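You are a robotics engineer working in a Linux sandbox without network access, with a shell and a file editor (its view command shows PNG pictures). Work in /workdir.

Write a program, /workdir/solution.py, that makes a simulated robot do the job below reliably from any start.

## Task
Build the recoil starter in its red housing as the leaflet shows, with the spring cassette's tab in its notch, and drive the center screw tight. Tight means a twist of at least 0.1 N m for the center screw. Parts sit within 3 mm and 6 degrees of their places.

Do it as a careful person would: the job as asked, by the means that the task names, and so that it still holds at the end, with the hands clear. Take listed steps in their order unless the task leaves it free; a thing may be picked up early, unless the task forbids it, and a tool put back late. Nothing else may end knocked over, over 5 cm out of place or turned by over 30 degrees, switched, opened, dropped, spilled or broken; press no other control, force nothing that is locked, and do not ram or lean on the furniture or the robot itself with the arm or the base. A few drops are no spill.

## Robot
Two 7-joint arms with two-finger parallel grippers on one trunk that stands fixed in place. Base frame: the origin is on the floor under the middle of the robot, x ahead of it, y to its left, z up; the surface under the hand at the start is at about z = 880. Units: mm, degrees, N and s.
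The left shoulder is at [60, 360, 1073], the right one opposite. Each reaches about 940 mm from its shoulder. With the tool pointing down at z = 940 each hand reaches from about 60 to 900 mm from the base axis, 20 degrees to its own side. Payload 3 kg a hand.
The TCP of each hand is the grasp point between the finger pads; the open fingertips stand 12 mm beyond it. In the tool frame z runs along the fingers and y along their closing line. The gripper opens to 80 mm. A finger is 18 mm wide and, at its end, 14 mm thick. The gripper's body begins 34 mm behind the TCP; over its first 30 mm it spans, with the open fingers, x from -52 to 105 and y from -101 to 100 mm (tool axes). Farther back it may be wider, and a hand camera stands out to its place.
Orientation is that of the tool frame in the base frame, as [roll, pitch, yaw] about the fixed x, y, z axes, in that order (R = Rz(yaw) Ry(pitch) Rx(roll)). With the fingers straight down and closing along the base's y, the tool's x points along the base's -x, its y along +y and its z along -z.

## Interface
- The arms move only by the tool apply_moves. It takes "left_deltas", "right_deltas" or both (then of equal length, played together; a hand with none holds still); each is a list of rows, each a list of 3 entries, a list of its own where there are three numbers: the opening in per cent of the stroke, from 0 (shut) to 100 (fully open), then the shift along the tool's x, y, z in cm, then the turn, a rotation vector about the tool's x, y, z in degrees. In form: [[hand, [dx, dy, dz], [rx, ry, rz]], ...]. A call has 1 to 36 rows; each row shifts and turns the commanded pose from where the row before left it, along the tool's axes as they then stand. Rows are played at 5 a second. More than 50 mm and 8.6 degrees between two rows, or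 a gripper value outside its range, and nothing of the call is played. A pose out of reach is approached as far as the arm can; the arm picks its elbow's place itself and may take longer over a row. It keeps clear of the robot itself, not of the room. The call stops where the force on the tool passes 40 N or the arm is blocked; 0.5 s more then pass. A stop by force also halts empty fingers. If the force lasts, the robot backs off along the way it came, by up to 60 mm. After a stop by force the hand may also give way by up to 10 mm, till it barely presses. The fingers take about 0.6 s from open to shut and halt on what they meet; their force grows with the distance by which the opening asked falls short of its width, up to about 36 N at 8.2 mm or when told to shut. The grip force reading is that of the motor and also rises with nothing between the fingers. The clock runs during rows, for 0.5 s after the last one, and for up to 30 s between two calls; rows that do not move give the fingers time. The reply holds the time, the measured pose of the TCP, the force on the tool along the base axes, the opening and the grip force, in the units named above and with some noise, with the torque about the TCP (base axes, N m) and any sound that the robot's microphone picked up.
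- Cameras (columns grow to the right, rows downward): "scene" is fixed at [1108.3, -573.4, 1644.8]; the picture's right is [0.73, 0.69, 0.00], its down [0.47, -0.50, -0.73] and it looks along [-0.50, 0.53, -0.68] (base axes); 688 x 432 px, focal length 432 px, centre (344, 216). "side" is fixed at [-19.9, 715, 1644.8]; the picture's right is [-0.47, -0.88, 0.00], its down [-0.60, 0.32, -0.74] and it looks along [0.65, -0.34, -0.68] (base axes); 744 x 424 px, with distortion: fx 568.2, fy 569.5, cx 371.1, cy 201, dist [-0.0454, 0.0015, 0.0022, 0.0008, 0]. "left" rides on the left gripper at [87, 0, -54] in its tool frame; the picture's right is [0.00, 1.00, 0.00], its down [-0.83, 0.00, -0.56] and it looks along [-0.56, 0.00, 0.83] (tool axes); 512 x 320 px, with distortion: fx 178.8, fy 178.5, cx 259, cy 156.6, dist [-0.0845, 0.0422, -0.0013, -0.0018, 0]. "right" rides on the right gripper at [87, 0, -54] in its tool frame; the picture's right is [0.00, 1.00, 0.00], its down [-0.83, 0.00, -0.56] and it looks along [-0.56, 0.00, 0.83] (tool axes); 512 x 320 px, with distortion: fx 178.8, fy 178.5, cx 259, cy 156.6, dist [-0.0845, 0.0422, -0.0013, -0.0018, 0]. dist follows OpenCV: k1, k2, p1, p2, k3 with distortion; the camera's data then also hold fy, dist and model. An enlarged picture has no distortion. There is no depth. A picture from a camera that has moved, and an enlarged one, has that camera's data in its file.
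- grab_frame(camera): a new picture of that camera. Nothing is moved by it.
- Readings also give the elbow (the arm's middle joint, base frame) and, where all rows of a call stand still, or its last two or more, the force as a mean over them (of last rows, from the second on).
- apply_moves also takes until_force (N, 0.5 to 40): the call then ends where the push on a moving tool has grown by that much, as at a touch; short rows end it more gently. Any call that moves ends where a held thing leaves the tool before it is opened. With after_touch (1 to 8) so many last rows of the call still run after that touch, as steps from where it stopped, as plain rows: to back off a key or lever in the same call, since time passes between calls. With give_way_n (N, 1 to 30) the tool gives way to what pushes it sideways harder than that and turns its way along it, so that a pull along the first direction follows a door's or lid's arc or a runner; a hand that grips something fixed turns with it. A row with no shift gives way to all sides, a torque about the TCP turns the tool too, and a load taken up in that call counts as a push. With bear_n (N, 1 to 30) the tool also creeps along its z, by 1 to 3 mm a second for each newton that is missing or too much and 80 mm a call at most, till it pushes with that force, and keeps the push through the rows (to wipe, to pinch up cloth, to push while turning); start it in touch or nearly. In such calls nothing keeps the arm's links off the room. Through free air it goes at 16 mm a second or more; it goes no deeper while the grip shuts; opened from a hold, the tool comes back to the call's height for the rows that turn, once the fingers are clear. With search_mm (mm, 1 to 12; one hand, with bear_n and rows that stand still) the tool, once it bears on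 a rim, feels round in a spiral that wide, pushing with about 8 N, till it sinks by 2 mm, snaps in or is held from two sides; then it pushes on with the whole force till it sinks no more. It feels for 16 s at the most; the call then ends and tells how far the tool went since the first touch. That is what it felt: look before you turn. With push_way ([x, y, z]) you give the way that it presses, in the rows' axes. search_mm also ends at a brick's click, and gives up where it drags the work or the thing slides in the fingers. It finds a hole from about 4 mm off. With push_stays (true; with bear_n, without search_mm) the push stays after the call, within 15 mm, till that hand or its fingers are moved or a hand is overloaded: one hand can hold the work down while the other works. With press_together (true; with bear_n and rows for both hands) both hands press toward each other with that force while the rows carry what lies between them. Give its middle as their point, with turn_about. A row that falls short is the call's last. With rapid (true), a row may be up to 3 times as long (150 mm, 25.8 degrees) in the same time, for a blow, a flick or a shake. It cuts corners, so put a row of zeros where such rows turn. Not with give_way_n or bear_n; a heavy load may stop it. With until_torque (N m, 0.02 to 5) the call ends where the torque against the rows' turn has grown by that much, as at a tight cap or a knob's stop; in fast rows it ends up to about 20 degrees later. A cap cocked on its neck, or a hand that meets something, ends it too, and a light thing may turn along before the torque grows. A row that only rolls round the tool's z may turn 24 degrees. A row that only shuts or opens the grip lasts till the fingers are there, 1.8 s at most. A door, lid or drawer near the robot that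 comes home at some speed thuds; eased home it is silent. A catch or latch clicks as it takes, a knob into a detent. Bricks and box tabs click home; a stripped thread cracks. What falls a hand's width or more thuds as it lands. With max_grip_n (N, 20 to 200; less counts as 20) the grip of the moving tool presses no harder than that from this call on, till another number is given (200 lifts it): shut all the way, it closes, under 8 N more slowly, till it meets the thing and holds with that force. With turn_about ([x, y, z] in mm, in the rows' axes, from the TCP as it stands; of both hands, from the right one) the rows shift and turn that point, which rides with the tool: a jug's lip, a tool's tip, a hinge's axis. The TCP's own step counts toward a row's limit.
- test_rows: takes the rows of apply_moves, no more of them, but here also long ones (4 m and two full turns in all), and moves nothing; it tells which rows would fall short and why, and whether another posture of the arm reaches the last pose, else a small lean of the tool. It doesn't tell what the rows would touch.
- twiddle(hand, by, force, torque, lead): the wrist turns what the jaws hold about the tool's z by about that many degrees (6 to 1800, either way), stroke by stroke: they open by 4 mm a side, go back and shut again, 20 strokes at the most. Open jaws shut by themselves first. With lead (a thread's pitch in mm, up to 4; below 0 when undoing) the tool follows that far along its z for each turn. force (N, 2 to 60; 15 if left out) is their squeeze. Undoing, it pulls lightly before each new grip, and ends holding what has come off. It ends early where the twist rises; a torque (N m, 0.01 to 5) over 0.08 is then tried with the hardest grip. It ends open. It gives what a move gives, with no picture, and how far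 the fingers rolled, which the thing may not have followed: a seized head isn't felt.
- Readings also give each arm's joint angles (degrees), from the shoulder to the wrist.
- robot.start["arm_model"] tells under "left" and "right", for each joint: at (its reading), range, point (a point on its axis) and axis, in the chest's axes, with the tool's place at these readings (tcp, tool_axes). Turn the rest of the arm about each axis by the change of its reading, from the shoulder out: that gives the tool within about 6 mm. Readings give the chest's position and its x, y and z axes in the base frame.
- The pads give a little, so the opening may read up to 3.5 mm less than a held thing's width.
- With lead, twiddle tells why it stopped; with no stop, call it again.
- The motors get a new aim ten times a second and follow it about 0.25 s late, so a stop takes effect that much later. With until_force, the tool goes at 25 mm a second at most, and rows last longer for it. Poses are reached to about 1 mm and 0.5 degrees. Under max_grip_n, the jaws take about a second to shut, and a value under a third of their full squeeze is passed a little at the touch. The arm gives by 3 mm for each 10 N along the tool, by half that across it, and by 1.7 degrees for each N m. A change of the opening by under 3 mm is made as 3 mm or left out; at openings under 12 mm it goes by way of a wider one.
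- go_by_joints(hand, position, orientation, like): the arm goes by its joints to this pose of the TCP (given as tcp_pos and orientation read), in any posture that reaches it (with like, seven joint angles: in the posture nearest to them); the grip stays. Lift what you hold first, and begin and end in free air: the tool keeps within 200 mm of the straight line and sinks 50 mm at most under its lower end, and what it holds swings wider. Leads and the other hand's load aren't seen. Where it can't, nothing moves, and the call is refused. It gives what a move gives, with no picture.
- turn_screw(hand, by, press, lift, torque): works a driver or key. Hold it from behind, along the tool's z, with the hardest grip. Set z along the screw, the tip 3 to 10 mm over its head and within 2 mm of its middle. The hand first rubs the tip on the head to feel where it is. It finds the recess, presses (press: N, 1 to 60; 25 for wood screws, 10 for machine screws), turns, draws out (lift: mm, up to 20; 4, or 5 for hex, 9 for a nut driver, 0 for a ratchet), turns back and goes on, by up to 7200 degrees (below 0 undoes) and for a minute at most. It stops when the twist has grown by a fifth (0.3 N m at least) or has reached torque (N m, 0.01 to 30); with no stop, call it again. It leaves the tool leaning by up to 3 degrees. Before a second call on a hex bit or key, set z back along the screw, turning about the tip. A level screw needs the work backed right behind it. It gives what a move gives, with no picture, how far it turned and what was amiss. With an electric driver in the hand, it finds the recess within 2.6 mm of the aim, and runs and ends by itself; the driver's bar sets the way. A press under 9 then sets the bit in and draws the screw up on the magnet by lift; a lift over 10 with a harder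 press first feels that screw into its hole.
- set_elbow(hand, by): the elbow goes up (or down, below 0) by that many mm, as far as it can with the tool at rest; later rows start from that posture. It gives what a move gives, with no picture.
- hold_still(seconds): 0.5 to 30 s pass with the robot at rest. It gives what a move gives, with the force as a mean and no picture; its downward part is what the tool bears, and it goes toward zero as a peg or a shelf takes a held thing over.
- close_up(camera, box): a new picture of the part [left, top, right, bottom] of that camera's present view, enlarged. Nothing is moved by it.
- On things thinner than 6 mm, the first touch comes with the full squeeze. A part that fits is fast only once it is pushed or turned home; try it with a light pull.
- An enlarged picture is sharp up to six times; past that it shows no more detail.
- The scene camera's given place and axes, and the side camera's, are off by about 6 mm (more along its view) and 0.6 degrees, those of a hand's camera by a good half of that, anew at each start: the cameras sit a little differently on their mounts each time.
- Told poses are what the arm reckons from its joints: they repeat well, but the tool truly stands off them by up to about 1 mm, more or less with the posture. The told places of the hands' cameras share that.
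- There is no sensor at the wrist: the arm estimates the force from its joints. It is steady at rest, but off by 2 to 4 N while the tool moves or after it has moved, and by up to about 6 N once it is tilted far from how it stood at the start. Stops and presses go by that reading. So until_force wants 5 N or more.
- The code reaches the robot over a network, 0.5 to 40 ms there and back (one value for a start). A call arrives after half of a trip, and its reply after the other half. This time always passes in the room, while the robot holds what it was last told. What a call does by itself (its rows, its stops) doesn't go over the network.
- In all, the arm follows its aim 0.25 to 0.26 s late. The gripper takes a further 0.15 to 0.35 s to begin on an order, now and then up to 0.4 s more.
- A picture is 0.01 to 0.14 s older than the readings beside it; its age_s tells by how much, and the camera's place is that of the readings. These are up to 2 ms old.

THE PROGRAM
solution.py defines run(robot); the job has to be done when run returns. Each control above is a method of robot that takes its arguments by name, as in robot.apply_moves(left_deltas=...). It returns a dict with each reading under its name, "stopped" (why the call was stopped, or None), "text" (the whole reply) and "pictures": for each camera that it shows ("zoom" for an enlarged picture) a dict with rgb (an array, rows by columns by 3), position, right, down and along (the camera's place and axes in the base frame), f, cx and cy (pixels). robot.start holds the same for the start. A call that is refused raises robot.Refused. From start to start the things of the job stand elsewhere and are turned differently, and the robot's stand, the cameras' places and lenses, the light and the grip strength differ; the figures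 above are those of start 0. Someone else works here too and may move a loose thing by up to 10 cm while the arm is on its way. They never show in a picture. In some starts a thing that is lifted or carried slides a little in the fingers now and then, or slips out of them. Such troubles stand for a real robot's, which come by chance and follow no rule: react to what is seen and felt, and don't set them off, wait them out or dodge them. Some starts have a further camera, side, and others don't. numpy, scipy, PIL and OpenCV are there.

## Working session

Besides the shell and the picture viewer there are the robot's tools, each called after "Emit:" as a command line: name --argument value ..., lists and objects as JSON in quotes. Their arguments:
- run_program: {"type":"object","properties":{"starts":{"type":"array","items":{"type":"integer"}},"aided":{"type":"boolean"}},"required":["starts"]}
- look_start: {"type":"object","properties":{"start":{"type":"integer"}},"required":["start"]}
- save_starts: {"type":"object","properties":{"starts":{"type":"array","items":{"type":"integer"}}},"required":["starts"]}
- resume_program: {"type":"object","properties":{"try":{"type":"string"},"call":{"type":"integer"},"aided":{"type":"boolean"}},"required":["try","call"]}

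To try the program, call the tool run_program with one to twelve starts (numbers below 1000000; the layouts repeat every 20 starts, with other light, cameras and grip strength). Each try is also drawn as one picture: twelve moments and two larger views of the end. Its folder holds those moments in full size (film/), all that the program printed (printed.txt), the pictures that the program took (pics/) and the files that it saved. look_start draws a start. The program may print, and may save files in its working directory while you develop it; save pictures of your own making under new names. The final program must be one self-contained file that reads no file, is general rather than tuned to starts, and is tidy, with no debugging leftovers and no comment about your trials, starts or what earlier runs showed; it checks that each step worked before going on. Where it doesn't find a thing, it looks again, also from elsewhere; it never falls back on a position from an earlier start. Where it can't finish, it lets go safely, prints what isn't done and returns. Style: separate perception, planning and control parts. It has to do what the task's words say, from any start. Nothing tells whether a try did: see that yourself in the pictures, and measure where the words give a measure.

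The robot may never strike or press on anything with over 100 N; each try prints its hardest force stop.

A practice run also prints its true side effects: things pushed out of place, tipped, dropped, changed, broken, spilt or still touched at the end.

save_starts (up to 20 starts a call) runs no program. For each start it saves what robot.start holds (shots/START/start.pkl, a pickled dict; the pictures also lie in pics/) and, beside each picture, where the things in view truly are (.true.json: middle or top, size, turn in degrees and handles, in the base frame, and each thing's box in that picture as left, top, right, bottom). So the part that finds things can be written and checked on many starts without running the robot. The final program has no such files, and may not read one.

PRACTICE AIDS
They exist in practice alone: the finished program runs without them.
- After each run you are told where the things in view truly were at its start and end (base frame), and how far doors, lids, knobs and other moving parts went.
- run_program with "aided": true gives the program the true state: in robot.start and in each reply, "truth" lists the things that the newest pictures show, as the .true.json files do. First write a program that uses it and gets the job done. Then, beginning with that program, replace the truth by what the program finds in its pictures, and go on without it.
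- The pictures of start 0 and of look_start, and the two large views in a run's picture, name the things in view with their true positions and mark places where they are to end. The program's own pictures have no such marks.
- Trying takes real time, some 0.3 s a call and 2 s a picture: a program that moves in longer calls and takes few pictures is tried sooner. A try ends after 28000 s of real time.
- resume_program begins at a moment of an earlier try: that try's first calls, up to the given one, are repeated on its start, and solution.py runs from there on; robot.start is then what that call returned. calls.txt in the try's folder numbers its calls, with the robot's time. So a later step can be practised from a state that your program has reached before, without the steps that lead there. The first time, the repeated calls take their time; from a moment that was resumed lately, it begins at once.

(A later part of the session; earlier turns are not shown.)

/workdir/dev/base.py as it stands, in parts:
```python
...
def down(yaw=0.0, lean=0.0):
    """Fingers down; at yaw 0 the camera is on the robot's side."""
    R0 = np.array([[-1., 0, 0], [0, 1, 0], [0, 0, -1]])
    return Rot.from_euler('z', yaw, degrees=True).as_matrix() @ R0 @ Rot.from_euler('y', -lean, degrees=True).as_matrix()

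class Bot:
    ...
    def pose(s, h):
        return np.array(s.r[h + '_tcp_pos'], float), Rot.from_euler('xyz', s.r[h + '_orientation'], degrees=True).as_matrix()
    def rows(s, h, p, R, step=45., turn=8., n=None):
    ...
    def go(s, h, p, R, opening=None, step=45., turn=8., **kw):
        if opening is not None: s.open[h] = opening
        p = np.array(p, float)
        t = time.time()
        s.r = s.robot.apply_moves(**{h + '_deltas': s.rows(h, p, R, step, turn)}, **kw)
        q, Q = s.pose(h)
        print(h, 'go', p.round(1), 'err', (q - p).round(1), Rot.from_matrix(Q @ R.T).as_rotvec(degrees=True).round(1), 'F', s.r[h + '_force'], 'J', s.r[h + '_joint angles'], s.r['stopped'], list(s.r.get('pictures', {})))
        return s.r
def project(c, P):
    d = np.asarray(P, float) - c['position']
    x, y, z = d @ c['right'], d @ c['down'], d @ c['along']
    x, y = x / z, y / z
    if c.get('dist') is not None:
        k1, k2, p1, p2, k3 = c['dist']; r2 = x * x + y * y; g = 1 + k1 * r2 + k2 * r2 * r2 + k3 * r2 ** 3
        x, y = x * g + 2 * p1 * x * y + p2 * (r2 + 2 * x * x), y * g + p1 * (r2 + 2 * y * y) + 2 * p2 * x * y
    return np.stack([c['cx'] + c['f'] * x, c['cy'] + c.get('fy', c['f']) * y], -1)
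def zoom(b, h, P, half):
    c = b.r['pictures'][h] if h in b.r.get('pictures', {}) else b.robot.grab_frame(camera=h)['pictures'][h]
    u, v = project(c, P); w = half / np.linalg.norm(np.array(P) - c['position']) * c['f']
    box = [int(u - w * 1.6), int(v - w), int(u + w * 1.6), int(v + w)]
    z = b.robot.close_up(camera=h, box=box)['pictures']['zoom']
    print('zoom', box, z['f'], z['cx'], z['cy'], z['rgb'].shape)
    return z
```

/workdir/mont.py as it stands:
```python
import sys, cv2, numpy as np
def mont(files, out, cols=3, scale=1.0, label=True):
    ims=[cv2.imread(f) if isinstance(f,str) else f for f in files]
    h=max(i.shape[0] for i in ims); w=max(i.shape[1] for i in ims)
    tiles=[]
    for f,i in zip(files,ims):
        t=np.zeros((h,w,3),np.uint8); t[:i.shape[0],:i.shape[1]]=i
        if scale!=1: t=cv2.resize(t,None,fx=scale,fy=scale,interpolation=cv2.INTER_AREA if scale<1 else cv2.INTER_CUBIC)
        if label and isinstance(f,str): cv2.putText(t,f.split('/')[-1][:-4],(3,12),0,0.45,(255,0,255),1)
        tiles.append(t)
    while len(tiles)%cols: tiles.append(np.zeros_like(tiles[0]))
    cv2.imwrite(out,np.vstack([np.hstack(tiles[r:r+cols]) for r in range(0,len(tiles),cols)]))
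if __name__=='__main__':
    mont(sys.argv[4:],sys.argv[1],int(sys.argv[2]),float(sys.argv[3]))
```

```bash
cd /workdir; head -60 runs/003_start0/printed.txt; ls runs/003_start0/pics/*.png; python3 mont.py pics/a.png 4 1 runs/003_start0/pics/*_zoom.png
```

```text
left go [ 700.  268. 1050.] err [ 0.1 -0.4 -0.3] [-0.1  0.2 -0.2] F [-0.2, 1.1, 0.2] J [9.7, 18.3, -1.7, 97.2, 0.8, 64.7, 7.6] None []
time_s: 1.8
left_tcp_pos: [700.1, 267.6, 1049.7]
left_orientation: [-179.9, -0.2, 179.8]
left_force: [-0.2, 1.1, 0.2]
left_moment: [-0.1, -0.01, -0.01]
left_opening: 80.1
left_finger_force: 0.2
left_joint angles: [9.7, 18.3, -1.7, 97.2, 0.8, 64.7, 7.6]
left_elbow: [235.1, 333.0, 1346.8]
right_tcp_pos: [477.7, -307.8, 1174.8]
right_orientation: [180.0, 0.0, -179.9]
right_force: [-0.7, -0.9, -0.6]
right_moment: [0.16, -0.04, 0.03]
right_opening: 80.1
right_finger_force: 0.1
right_joint angles: [1.8, -25.2, 4.5, 129.0, 1.9, 76.1, 5.3]
right_elbow: [0.1, -354.9, 1394.0]
left joints allow a turn about the tool's z of: [220.0, -110.0]
chest position: [-0.4, -0.3, 1073.0]
chest axes: [[1.0, 0.0, 0.0003], [0.0, 1.0, 0.0002], [-0.0003, -0.0002, 1.0]]
left go [ 785.  268. 1000.] err [-8.1  0.4  5.1] [ 0.1 -2.2  0.1] F [2.1, 1.5, -1.4] J [7.0, 60.5, -1.0, 31.1, 2.9, 106.1, 6.8] None []
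zoom [193, 132, 323, 213] 691.1 259.2 96.5 (320, 512, 3)
left go [785. 268. 950.] err [-0.4 -0.4  0.1] [-0.   0.3  0.1] F [-1.3, 1.1, -1.2] J [8.8, 39.7, -2.1, 78.1, 1.5, 62.4, 6.6] None []
zoom [165, 114, 354, 232] 468.6 253.4 114.5 (320, 512, 3)
left go [768. 162. 970.] err [ 0.3  1.4 -0.7] [-0.2 -0.4  0.1] F [-0.6, 1.7, -0.6] J [15.9, 39.1, -0.6, 76.3, 0.5, 64.1, 15.4] None []
zoom [123, 85, 392, 253] 324.8 257.4 135.7 (320, 512, 3)
zoom [191, 127, 324, 210] 676.0 261.2 113.3 (320, 512, 3)
left go [700. 162. 940.] err [ 0.9 -1.3  1.2] [0.1 0.  0. ] F [-0.3, 1.3, 0.5] J [21.1, 23.8, -3.5, 110.5, -6.3, 31.7, 23.0] None []
zoom [188, 171, 333, 262] 600.2 249.6 -48.8 (320, 512, 3)
left go [ 700.  162. 1000.] err [-0.4 -0.1 -0.1] [-0.1  0.2 -0.1] F [0.8, 0.7, -1.1] J [17.6, 24.8, -0.5, 94.8, 0.4, 60.5, 16.8] None []
left go [ 700.    0. 1000.] err [ 0.3  1.6 -0.3] [ 0.  -0.2  0. ] F [-0.1, 1.3, -0.3] J [25.0, 37.7, 6.1, 74.3, -4.1, 68.0, 6.3] None []
zoom [145, 121, 387, 273] 358.5 239.8 74.1 (320, 512, 3)
left hand would fall short: row 1 (row 1: the arm is stretched; short by 9.0 mm and 0.0 degrees; no clear posture reaches the last pose from here; it does with the tool turned by [10.0, -28.0, 0.0] degrees about the base axes)
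every row is in reach
every row is in reach
left go [ 765.  -15. 1000.] err [-5.5 -0.4 -0.7] [ 0.4  0.1 -0.1] F [0.7, 2.1, 0.2] J [26.7, 63.7, 5.5, 28.6, -5.1, 88.1, 4.2] None []
zoom [187, 105, 329, 194] 630.1 258.9 185.2 (320, 512, 3)
left go [ 600.  250. 1100.] err [-0.2  1.1 -0.5] [-0.2 -0.1 -0.2] F [0.2, 0.1, -0.7] J [12.0, -0.8, -0.6, 115.2, 0.2, 65.4, 11.1] None []
right go [ 700.  -20. 1050.] err [-0.8  0.6  1.2] [-0.1 -0.  -0.2] F [0.5, 0.0, -0.3] J [17.3, 34.9, 15.4, 72.4, -9.1, 73.9, 7.7] None []
right go [ 700.  -20. 1000.] err [ 0.  -0.5  5.8] [ 1.1 -2.4  0.3] F [1.6, 0.6, -1.0] J [24.2, 64.0, 13.2, 25.2, -10.4, 108.6, 4.8] None []
zoom [121, 143, 350, 286] 381.6 306.7 29.5 (320, 512, 3)
zoom [200, 220, 260, 257] 1449.5 497.5 -521.2 (320, 512, 3)
right go [768. -20. 975.] err [-1.2 -0.1 -0.7] [ 0.   0.2 -0. ] F [-1.4, 0.5, -1.7] J [20.8, 54.5, 9.8, 49.3, -8.1, 76.9, 3.4] None []
zoom [213, 162, 306, 220] 965.0 252.5 -29.5 (320, 512, 3)
right go [ 768. -200.  975.] err [0.1 0.  0.7] [ 0.2 -0.2 -0.3] F [0.2, 0.6, -0.8] J [9.3, 37.0, 4.6, 79.0, -2.9, 63.9, 14.5] None []
zoom [255, 138, 329, 184] 1217.4 27.5 129.1 (320, 512, 3)
zoom [144, 136, 213, 179] 1272.8 840.6 152.1 (320, 512, 3)
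right go [ 768. -270.  940.] err [0.9 0.6 0.4] [0.  0.  0.4] F [-0.4, 0.6, -1.1] J [4.5, 36.9, 3.6, 84.4, -2.5, 58.7, 8.2] None []
zoom [231, 168, 287, 203] 1466.9 255.9 -79.5 (320, 512, 3)
zoom [190, 209, 266, 256] 1142.5 459.3 -338.0 (320, 512, 3)
zoom [299, 217, 343, 245] 1466.9 -268.9 -469.2 (320, 512, 3)
zoom [289, 164, 373, 217] 1030.2 -172.4 -43.2 (320, 512, 3)
right go [ 768. -248. 1020.] err [-0.3 -1.  -0.6] [-0.2  0.1 -0.2] F [0.1, 0.2, -1.9] J [6.1, 33.1, 3.8, 78.7, -2.4, 68.4, 10.4] None []
Traceback (most recent call last):
  File "solution.py", line 83, in run
runs/003_start0/pics/000_left.png
runs/003_start0/pics/000_right.png
runs/003_start0/pics/000_scene.png
runs/003_start0/pics/000_side.png
runs/003_start0/pics/003_left.png
runs/003_start0/pics/004_zoom.png
runs/003_start0/pics/006_left.png
runs/003_start0/pics/007_zoom.png
runs/003_start0/pics/010_left.png
runs/003_start0/pics/011_zoom.png
runs/003_start0/pics/012_left.png
runs/003_start0/pics/013_zoom.png
runs/003_start0/pics/015_left.png
runs/003_start0/pics/016_zoom.png
runs/003_start0/pics/019_left.png
runs/003_start0/pics/020_zoom.png
runs/003_start0/pics/026_left.png
runs/003_start0/pics/027_zoom.png
runs/003_start0/pics/032_right.png
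runs/003_start0/pics/033_zoom.png
runs/003_start0/pics/034_right.png
runs/003_start0/pics/035_zoom.png
runs/003_start0/pics/037_right.png
runs/003_start0/pics/038_zoom.png
runs/003_start0/pics/040_right.png
runs/003_start0/pics/041_zoom.png
runs/003_start0/pics/042_right.png
runs/003_start0/pics/043_zoom.png
runs/003_start0/pics/045_right.png
runs/003_start0/pics/046_zoom.png
runs/003_start0/pics/047_right.png
runs/003_start0/pics/048_zoom.png
runs/003_start0/pics/049_right.png
runs/003_start0/pics/050_zoom.png
runs/003_start0/pics/051_right.png
runs/003_start0/pics/052_zoom.png
runs/003_start0/pics/054_right.png
```

View /workdir/pics/a.png

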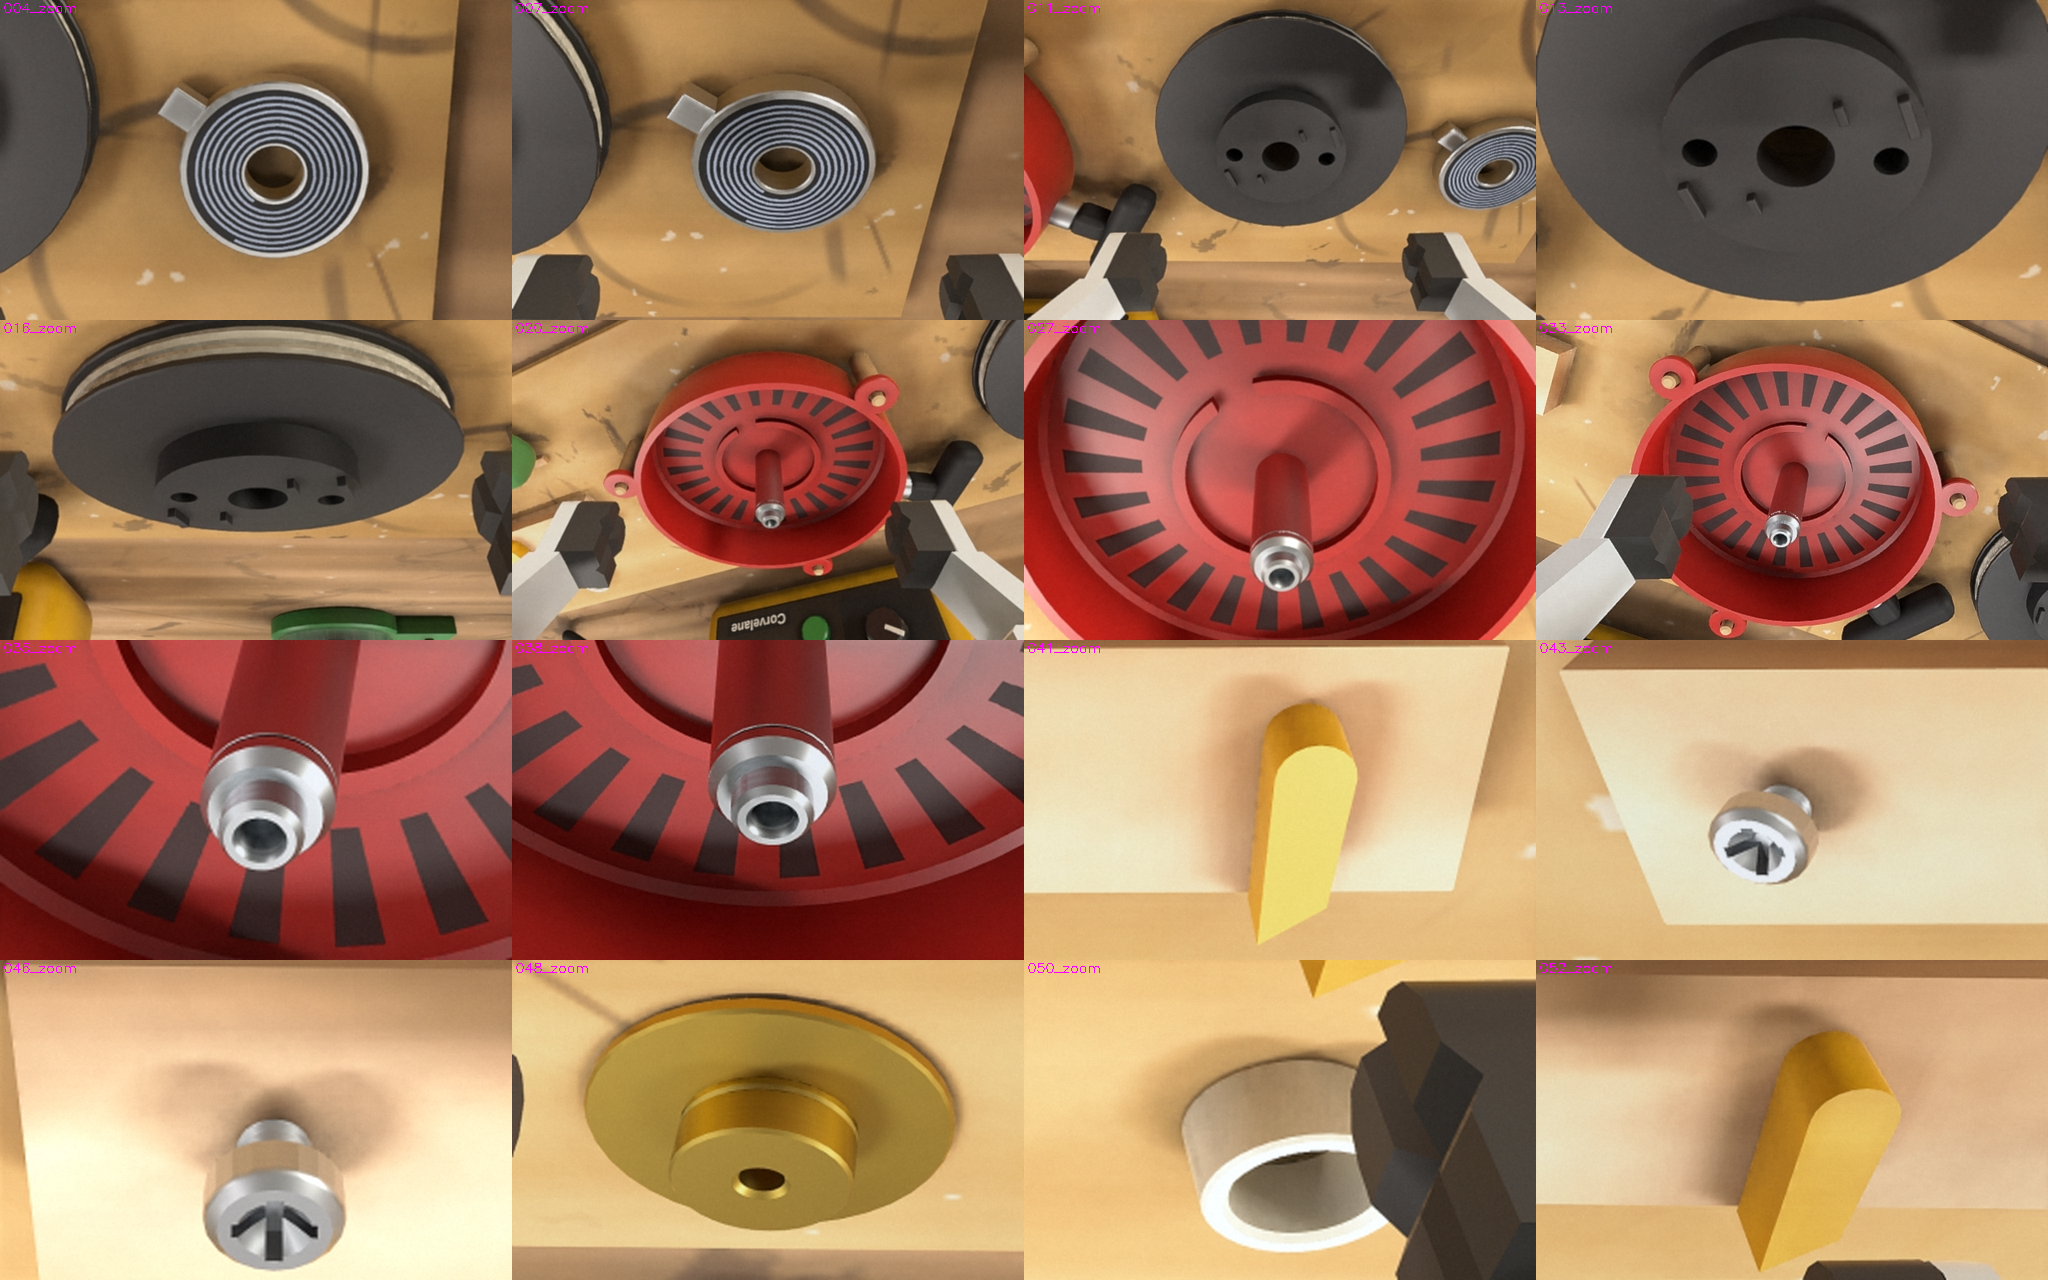

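```bash
cd /workdir; python3 - <<'EOF'
s=open('dev/base.py').read()
i=s.index('def zoom(')
s=s[:i]+'''
LOG = []
def camera(b, h):
    c0 = b.robot.start['pictures'][h]
    if not hasattr(b, 'mount'): b.mount = {}
    if h not in b.mount:
        p = np.array(b.robot.start[h + '_tcp_pos']); R = Rot.from_euler('xyz', b.robot.start[h + '_orientation'], degrees=True).as_matrix()
        b.mount[h] = (R.T @ (c0['position'] - p), {k: R.T @ c0[k] for k in ('right', 'down', 'along')})
    p, R = b.pose(h); c = dict(c0); c['position'] = p + R @ b.mount[h][0]
    for k, v in b.mount[h][1].items(): c[k] = R @ v
    return c
def zoom(b, h, P, half, tag=''):
    c = camera(b, h)
    u, v = project(c, P); w = max(26.7, min(159, half / np.linalg.norm(np.array(P) - c['position']) * c['f']))
    u = np.clip(u, w * 1.6, 512 - w * 1.6); v = np.clip(v, w, 320 - w)
    box = [int(u - w * 1.6), int(v - w), int(u + w * 1.6), int(v + w)]
    r = b.robot.close_up(camera=h, box=box)
    z = r['pictures']['zoom']
    LOG.append(dict(pic=z, hand=h, tag=tag, P=P, read={k: v for k, v in r.items() if k != 'pictures'}, last={k: v for k, v in b.r.items() if k != 'pictures'}))
    pickle.dump(LOG, open('log.pkl', 'wb'))
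    return z
'''
open('dev/base.py','w').write(s)
EOF
cat > dev/e2.py <<'EOF'
def still(b, h, opening, n=3):
    b.open[h] = opening
    b.r = b.robot.apply_moves(**{h + '_deltas': [[opening / .8, [0, 0, 0], [0, 0, 0]]] * n})
    print('still', opening, b.r[h + '_opening'], b.r[h + '_tcp_pos'], b.r[h + '_orientation'], b.r['time_s'])
def run(robot):
    b = Bot(robot)
    for h, y in (('left', 200), ('right', -250)):
        b.go(h, [520, y, 1000], down())
        for k in range(3): b.go(h, [520, y, 1000], down())
        for k in range(3): b.go(h, [520.3 + .3 * k, y, 1000], down())
        p, R = b.pose(h)
        for o in (80, 40, 16):
            still(b, h, o)
            p, R = b.pose(h)
            for sgn in (-1, 1):
                zoom(b, h, p + R @ [0, sgn * (o / 2 + 6), 3], 17, 'finger')
        still(b, h, 0)
        zoom(b, h, p + R @ [0, 0, 3], 17, 'finger')
        still(b, h, 80)
    h = 'left'
    for yaw, lean, z in ((0, 0, 950), (-45, 0, 950), (-90, 0, 950), (45, 0, 950), (90, 0, 950), (0, 0, 990), (0, 15, 960), (0, -12, 950)):
        b.go(h, [770, 250, z] if z > 980 else [785, 268, z], down(yaw, lean)); still(b, h, 80, 1)
        zoom(b, h, [785, 268, 899], 36, 'cassette')
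    for yaw in (0, -60, 60):
        b.go(h, [768, 162, 960], down(yaw)); still(b, h, 80, 1)
        zoom(b, h, [768, 162, 912], 26, 'hub')
        zoom(b, h, [768, 162, 905], 58, 'reel')
    b.go(h, [600, 250, 1100], down())
    h = 'right'
    b.go(h, [700, -20, 1020], down(25))
    for yaw in (25, -50, 100, 180):
        b.go(h, [768, -20, 975], down(yaw)); still(b, h, 80, 1)
        zoom(b, h, [768, -20, 938], 12, 'post')
        zoom(b, h, [768, -20, 895], 34, 'ring')
        zoom(b, h, [768, -20, 920], 85, 'housing')
    b.go(h, [768, -120, 1000], down(90))
    for yaw in (90, 0, -80):
        b.go(h, [772, -172, 965], down(yaw)); 
        b.go(h, [772, -172, 945], down(yaw)); still(b, h, 80, 1)
        zoom(b, h, [772, -172, 907], 16, 'pawl')
        b.go(h, [772, -172, 965], down(yaw)); 
    for name, P, half in (('screw', [768, -270, 906], 10), ('plate', [840, -300, 895], 27), ('collar', [838, -210, 895], 14)):
        for yaw in (0, 80):
            b.go(h, [P[0] - (10 if P[0] > 800 else 0), P[1], 945], down(yaw)); still(b, h, 80, 1)
            zoom(b, h, P, half, name)
    b.go(h, [700, -248, 990], down(0)); still(b, h, 80, 1)
    zoom(b, h, [694, -248, 905], 75, 'driver')
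    zoom(b, h, [694, -195, 905], 35, 'driver')
    b.go(h, [694, -335, 935], down(0)); still(b, h, 80, 1)
    zoom(b, h, [694, -340, 905], 12, 'driver')
    b.go(h, [640, -200, 960], down(0)); 
    b.go(h, [620, -200, 925], down(0)); still(b, h, 80, 1)
    zoom(b, h, [694, -200, 905], 40, 'driver')
    b.go(h, [620, -200, 1000], down(0)); 
EOF
cat dev/base.py dev/e2.py > solution.py
```

```text
(no output)
```

Emit:
run_program --starts '[0]' --aided true

```text
start 0: the program ran to its end; ended at 122 s after 142 calls; force stops 0; side effects: none; picture: runs/004_start0/film.png
truly, at the start (base frame, mm): spring cassette middle [785.0, 268.0, 894.0], turned -35.0 degrees; rope reel middle [768.0, 162.0, 902.0], turned -70.0 degrees; starter pawl middle [772.0, -172.0, 902.0], turned -90.0 degrees; starter pawl middle [772.0, -220.0, 902.0], turned -90.0 degrees; friction collar middle [838.0, -210.0, 894.0], turned -90.0 degrees; friction plate middle [840.0, -300.0, 894.0], turned -90.0 degrees; cross screwdriver middle [694.0, -248.0, 904.0], turned -90.0 degrees; starter housing middle [777.0, -1.0, 915.0], turned -90.0 degrees; starter job board middle [768.0, -20.0, 903.0], turned -90.0 degrees
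truly, at the end (base frame, mm): spring cassette middle [785.0, 268.0, 894.0], turned -35.0 degrees; rope reel middle [768.0, 162.0, 902.0], turned -70.0 degrees; starter pawl middle [772.0, -172.0, 902.0], turned -90.0 degrees; starter pawl middle [772.0, -220.0, 902.0], turned -90.0 degrees; friction collar middle [838.0, -210.0, 894.0], turned -90.0 degrees; friction plate middle [840.0, -300.0, 894.0], turned -90.0 degrees; center screw middle [768.0, -270.0, 902.0], turned -90.0 degrees; cross screwdriver middle [694.0, -248.0, 904.0], turned -90.0 degrees; starter job board middle [768.0, -20.0, 903.0], turned -90.0 degrees; starter housing middle [777.0, -1.0, 915.0], turned -90.0 degrees; tire inflator start button middle [929.0, -50.0, 928.0], slid to -0.0 (shut 0.0, open 4.0); tire inflator pressure dial middle [922.0, 5.0, 940.0], turned to 0.0 degrees (shut 0.0, open 120.0); tire inflator air chuck middle [990.0, -130.0, 1022.0], turned -90.0 degrees; tire inflator hose middle [991.0, -254.0, 942.0]; locks drawer middle [579.0, 0.0, 670.0], slid to 0.0 (shut 0.0, open 352.0); tire inflator middle [988.0, -50.0, 961.0], turned -90.0 degrees
truly, parts that move: locks drawer slides from 0 (shut) to 352 (open) mm: 0 at the start, 0 to 0 on the way, 0 at the end; measuring drawer slides from 0 (shut) to 352 (open) mm: 0 at the start, 0 to 0 on the way, 0 at the end; tire inflator pressure dial turns from 0 (shut) to 120 (open) degrees: 0 at the start, 0 to 0 on the way, 0 at the end; spanners drawer slides from 0 (shut) to 352 (open) mm: 0 at the start, 0 to 0 on the way, 0 at the end; tire inflator start button slides from 0 (shut) to 4 (open) mm: -0 at the start, -0 to -0 on the way, -0 at the end
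.2] F [0.4, 0.2, -0.4] J [20.5, 40.1, -7.9, 75.5, 5.4, 64.7, 92.3] None []
right go [ 772. -172.  945.] err [-0.9  0.8  1.1] [-0.2 -0.1  0.1] F [-0.5, 0.7, -1.3] J [20.5, 41.2, -7.8, 76.6, 5.6, 62.5, 92.1] None []
still 80 79.8 [771.2, -171.3, 946.0] [179.9, 0.2, 100.1] 91.8
right go [ 772. -172.  965.] err [ 0.6 -0.4 -1.2] [0.1 0.3 0.1] F [0.2, 0.8, -0.6] J [20.2, 40.5, -7.7, 75.0, 5.8, 65.1, 91.7] None []
right go [ 768. -270.  945.] err [0.3 0.9 0.7] [ 0.1 -0.1  0.1] F [0.0, 0.3, -0.8] J [2.6, 36.5, 6.0, 84.5, -4.0, 59.1, 9.3] None []
still 80 79.8 [768.1, -269.5, 945.5] [179.9, 0.0, 179.8] 95.7
right go [ 768. -270.  945.] err [-0.6  0.3  0.4] [ 0.2 -0.2  0.1] F [1.2, 0.4, -1.2] J [-7.7, 37.7, 19.2, 84.6, -13.4, 59.7, -65.6] None []
still 80 79.8 [767.5, -269.8, 945.6] [-179.8, 0.2, -100.1] 99.2
right go [ 830. -300.  945.] err [ 0.2  0.3 -0.6] [-0.2 -0.1  0.1] F [0.0, 0.3, -1.2] J [2.1, 50.5, 4.0, 60.3, -3.6, 69.2, 5.9] None []
still 80 79.8 [830.2, -299.8, 944.6] [-179.7, 0.1, -179.7] 102.5
right go [ 830. -300.  945.] err [ 0.1  0.6 -0.9] [0.2 0.4 0.2] F [-1.1, -0.2, 0.0] J [-5.0, 52.1, 16.3, 59.2, -13.3, 70.7, -70.4] None []
still 80 79.8 [830.5, -299.6, 944.7] [179.7, 0.1, -100.1] 105.8
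right go [ 828. -210.  945.] err [ 0.   0.2 -0.9] [ 0.1 -0.1 -0.4] F [0.0, 0.1, -1.7] J [8.8, 53.8, 4.2, 54.6, -3.5, 71.5, 12.7] None []
still 80 79.8 [828.0, -210.1, 944.4] [179.9, 0.2, 179.9] 109.1
right go [ 828. -210.  945.] err [-0.3 -0.1  0.7] [-0.  -0.   0.1] F [-0.6, 0.4, -1.6] J [2.7, 54.7, 15.7, 54.1, -13.5, 72.7, -64.1] None []
still 80 79.8 [827.7, -210.1, 945.8] [-180.0, 0.0, -100.1] 112.5
right go [ 700. -248.  990.] err [-0.1 -0.2 -0.7] [-0.2  0.  -0. ] F [1.7, 0.0, -1.4] J [3.7, 22.0, 7.1, 100.9, -3.3, 57.3, 12.0] None []
still 80 79.8 [700.2, -248.5, 989.5] [-179.8, -0.1, -179.8] 115.8
right go [ 694. -335.  935.] err [ 0.   0.6 -0.4] [ 0.2 -0.  -0.2] F [0.4, 0.9, 0.1] J [-2.1, 23.6, 4.8, 107.2, -2.2, 49.3, 3.9] None []
still 80 79.8 [694.1, -334.8, 935.5] [179.9, 0.0, 179.8] 117.7
right go [ 640. -200.  960.] err [-0.1  0.1 -0.4] [-0.1 -0.2  0.1] F [0.7, 0.5, -0.6] J [7.2, 16.4, 8.7, 114.3, -3.4, 49.3, 17.7] None []
right go [ 620. -200.  925.] err [-0.1 -0.1  0.4] [ 0.1 -0.2  0.1] F [0.4, 0.5, -0.2] J [7.4, 16.6, 8.7, 119.8, -3.6, 43.5, 18.3] None []
still 80 79.8 [619.9, -200.1, 925.5] [179.9, 0.2, -179.9] 120.5
right go [ 620. -200. 1000.] err [ 0.7  0.1 -0.9] [0.2 0.3 0.1] F [0.6, 0.0, -2.4] J [7.0, 10.5, 9.2, 116.2, -1.8, 53.7, 17.0] None []
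```

```bash
cd /workdir; R=$(ls -d runs/* | tail -1); echo $R; head -42 $R/printed.txt; ls $R; python3 mont.py pics/a.png 4 1 $(ls $R/pics/*_zoom.png | head -14)
```

```text
runs/004_start0
left go [ 520.  200. 1000.] err [-0.2  0.1  0.4] [-0.1  0.1 -0.1] F [-0.8, 0.8, 0.1] J [16.2, -5.1, 2.9, 135.8, 0.5, 49.3, 18.7] None []
left go [ 520.  200. 1000.] err [ 0.5 -0.8 -0.3] [ 0.   0.1 -0.1] F [-0.7, 0.6, 0.3] J [16.3, -4.9, 2.9, 135.6, 0.4, 49.3, 18.9] None []
left go [ 520.  200. 1000.] err [ 0.3  1.1 -0.8] [ 0.   0.1 -0.1] F [0.1, 0.7, -0.1] J [16.2, -5.0, 2.8, 135.8, 0.4, 49.2, 18.7] None []
left go [ 520.  200. 1000.] err [ 0.1 -0.6  0.5] [ 0.3 -0.3  0.4] F [-0.1, 1.5, -0.4] J [16.2, -5.1, 3.1, 135.9, -0.2, 49.1, 19.8] None []
left go [ 520.3  200.  1000. ] err [-0.1 -0.4  0.5] [ 0.   0.1 -0.1] F [-0.5, 1.4, -0.8] J [16.3, -5.0, 2.9, 135.7, 0.4, 49.4, 18.8] None []
left go [ 520.6  200.  1000. ] err [ 0.4  0.4 -0.7] [ 0.   0.1 -0.1] F [-0.9, 1.1, -0.6] J [16.2, -4.9, 2.9, 135.6, 0.4, 49.3, 18.7] None []
left go [ 520.9  200.  1000. ] err [-0.6 -0.5  0.3] [-0.4 -0.3 -0.1] F [-0.5, 1.4, -1.1] J [16.2, -5.3, 2.9, 136.1, 0.7, 48.8, 18.6] None []
still 80 80.1 [520.2, 199.6, 1000.3] [-179.6, 0.3, 179.9] 7.0
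still 40 40.0 [520.2, 199.6, 1000.3] [-179.6, 0.3, 179.9] 8.5
still 16 16.1 [520.2, 199.6, 1000.3] [-179.6, 0.3, 179.9] 10.1
still 0 0.0 [520.2, 199.6, 1000.3] [-179.6, 0.3, 179.9] 11.5
still 80 80.1 [520.2, 199.6, 1000.3] [-179.6, 0.3, 179.9] 13.4
right go [ 520. -250. 1000.] err [-0.6  0.2  0.6] [-0.1  0.1  0.1] F [-0.1, 0.1, -0.7] J [3.9, -7.5, 9.5, 138.4, 1.6, 49.2, 12.2] None []
right go [ 520. -250. 1000.] err [ 0.1 -0.7 -0.5] [0.  0.  0.1] F [-0.8, 0.6, -0.6] J [3.8, -7.4, 9.4, 138.5, 1.6, 48.9, 12.0] None []
right go [ 520. -250. 1000.] err [0.2 0.4 0.5] [0.  0.  0.1] F [-0.4, -0.3, -0.7] J [3.9, -7.5, 9.5, 138.3, 1.6, 49.1, 12.2] None []
right go [ 520. -250. 1000.] err [ 0.2  0.5 -0.4] [ 0.  -0.  -0.4] F [-0.7, 0.2, 0.1] J [3.9, -7.4, 9.6, 138.4, 1.6, 48.9, 12.7] None []
right go [ 520.3 -250.  1000. ] err [-0.3 -0.8 -0.6] [-0.  -0.   0.1] F [-0.5, -0.1, 0.0] J [3.8, -7.5, 9.4, 138.5, 1.6, 48.9, 12.0] None []
right go [ 520.6 -250.  1000. ] err [ 0.2 -0.3  0.5] [-0.  -0.   0.1] F [0.1, 0.2, -0.1] J [3.9, -7.4, 9.5, 138.3, 1.6, 49.1, 12.1] None []
right go [ 520.9 -250.  1000. ] err [-0.1 -0.3  0.5] [-0.  -0.   0.1] F [0.0, 0.3, -0.2] J [3.9, -7.4, 9.5, 138.3, 1.6, 49.1, 12.1] None []
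still 80 80.1 [520.8, -250.3, 1000.5] [-180.0, 0.0, -179.9] 20.4
still 40 40.0 [520.8, -250.3, 1000.5] [-180.0, 0.0, -179.9] 22.0
still 16 16.1 [520.8, -250.3, 1000.5] [-180.0, 0.0, -179.9] 23.5
still 0 0.0 [520.8, -250.3, 1000.5] [-180.0, 0.0, -179.9] 24.9
still 80 79.8 [521.1, -249.2, 1000.3] [-180.0, 0.0, -179.9] 26.6
left go [785. 268. 950.] err [0.  0.9 0.6] [-0.   0.3  0.2] F [-0.5, 0.2, 0.9] J [8.1, 39.8, -1.4, 77.9, 1.0, 62.7, 6.8] None []
still 80 80.1 [784.5, 269.5, 949.6] [179.9, -0.2, -179.8] 29.3
left go [785. 268. 950.] err [ 0.2 -0.1  0.1] [ 0.1 -0.1 -0.4] F [0.2, 1.8, -0.7] J [2.6, 39.7, 6.4, 78.4, -4.7, 62.1, -35.7] None []
still 80 80.1 [785.3, 268.2, 950.4] [179.9, 0.0, 134.8] 31.8
left go [785. 268. 950.] err [ 0.4 -0.9  0. ] [ 0.1 -0.2 -0.1] F [-0.6, 0.7, -1.3] J [-2.9, 40.4, 13.9, 78.3, -10.3, 62.4, -77.5] None []
still 80 80.1 [785.4, 267.3, 949.9] [179.8, -0.1, 90.2] 34.2
left go [785. 268. 950.] err [-0.3  0.2  0. ] [-0.1  0.1  0. ] F [-0.5, 0.3, 0.5] J [13.5, 39.8, -8.5, 78.4, 6.3, 62.2, 48.9] None []
still 80 80.1 [784.8, 268.1, 950.3] [-179.9, -0.1, -135.2] 38.9
left go [785. 268. 950.] err [ 0.2 -0.9 -0.5] [0.1 0.1 0.4] F [0.9, 0.0, -0.5] J [19.1, 40.9, -16.1, 77.9, 11.6, 63.0, 91.8] None []
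still 80 80.1 [785.1, 267.3, 949.3] [179.9, 0.1, -89.9] 41.4
left go [770. 250. 990.] err [ 0.   0.9 -0.6] [ 0.2  0.1 -0.1] F [-0.1, 0.5, -0.1] J [9.6, 34.8, -1.1, 80.5, 0.5, 64.9, 8.4] None []
still 80 80.1 [770.0, 250.7, 989.4] [179.9, 0.0, -179.9] 45.0
left go [785. 268. 960.] err [-0.4 -1.5  1.7] [-0.   0.1  0.1] F [0.4, 0.7, 0.0] J [9.7, 31.3, -2.4, 95.0, -1.3, 38.9, 8.8] None []
still 80 80.1 [784.6, 268.1, 960.4] [179.9, 14.9, -179.9] 46.7
left go [785. 268. 950.] err [-0.4 -0.8  0.1] [-0.1  0.  -0.4] F [-0.8, 0.7, -0.5] J [7.2, 50.5, -0.5, 57.4, 1.8, 84.0, 6.1] None []
still 80 80.1 [784.9, 267.7, 950.0] [-179.9, -12.0, 179.6] 48.8
left go [768. 162. 960.] err [0.4 0.3 0.9] [0.1 0.  0.4] F [1.1, 2.5, -0.2] J [15.6, 40.0, 0.1, 76.0, -0.2, 64.1, 16.1] None []
still 80 80.1 [768.1, 161.3, 960.5] [179.9, 0.0, -179.8] 50.6
calls.txt
film
film.png
log.pkl
pics
printed.txt
solution.py
```

View /workdir/pics/a.png

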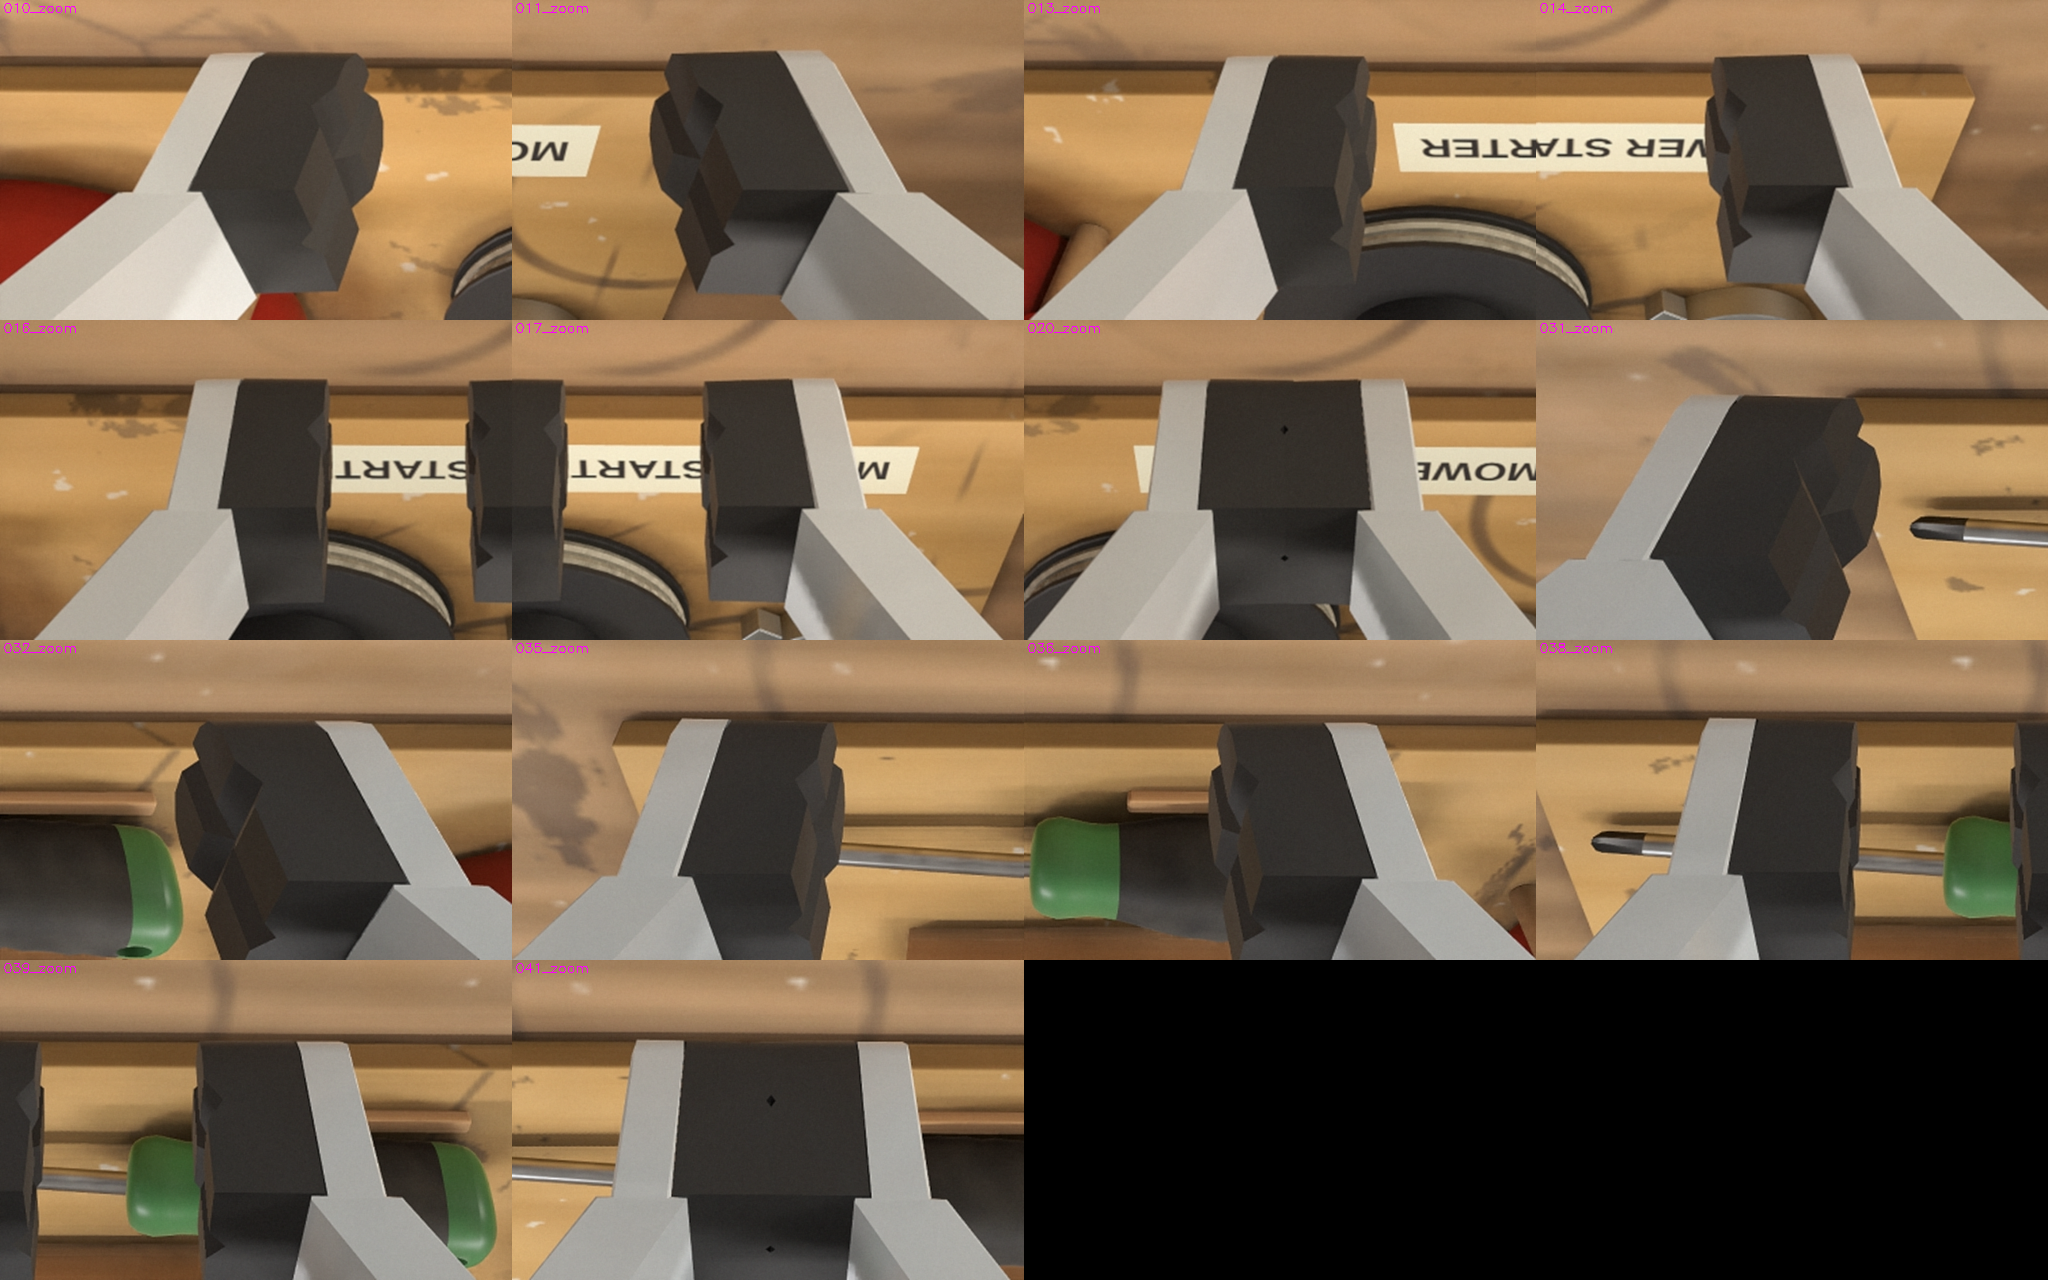

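```bash
cd /workdir; cat > dev/e3.py <<'EOF'
def raw(b, h, rows, **kw):
    b.r = b.robot.apply_moves(**{h + '_deltas': rows}, **kw)
    print(len(rows), rows[0][1], b.r[h + '_tcp_pos'], b.r[h + '_orientation'], b.r[h+'_force'], b.r[h+'_moment'], b.r['time_s'], b.r['stopped'])
def run(robot):
    b = Bot(robot); h = 'right'
    b.go(h, [768, -20, 1050], down(25))
    b.go(h, [768, -20, 980], down(25))
    Z = [0, 0, 0]
    for k in range(6): raw(b, h, [[100, Z, Z]])
    for k in range(3):
        b.r = robot.hold_still(seconds=1.0); print('hold', b.r[h + '_tcp_pos'], b.r[h + '_orientation'])
    for k in range(10): raw(b, h, [[100, [.02, 0, 0], Z]])
    for k in range(10): raw(b, h, [[100, [0, .02, 0], Z]])
    for k in range(6): raw(b, h, [[100, [0, -.1, 0], Z]])
    for k in range(6): raw(b, h, [[100, [0, 0, .2], Z]] * 2)
    for k in range(6): raw(b, h, [[100, [0, 0, -.2], Z]] * 2 + [[100, Z, Z]] * 3)
    for k in range(6): raw(b, h, [[100, [0, 0, .2], Z]] * 2, until_force=6)
    for k in range(3): raw(b, h, [[100, [0, 0, -.1], Z]] * 10)
    print(b.r['text'])
EOF
cat dev/base.py dev/e3.py > solution.py; R=runs/004_start0; python3 mont.py pics/a.png 4 1 $(ls $R/pics/*_zoom.png | tail -n +29 | head -28)
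```

```text
(no output)
```

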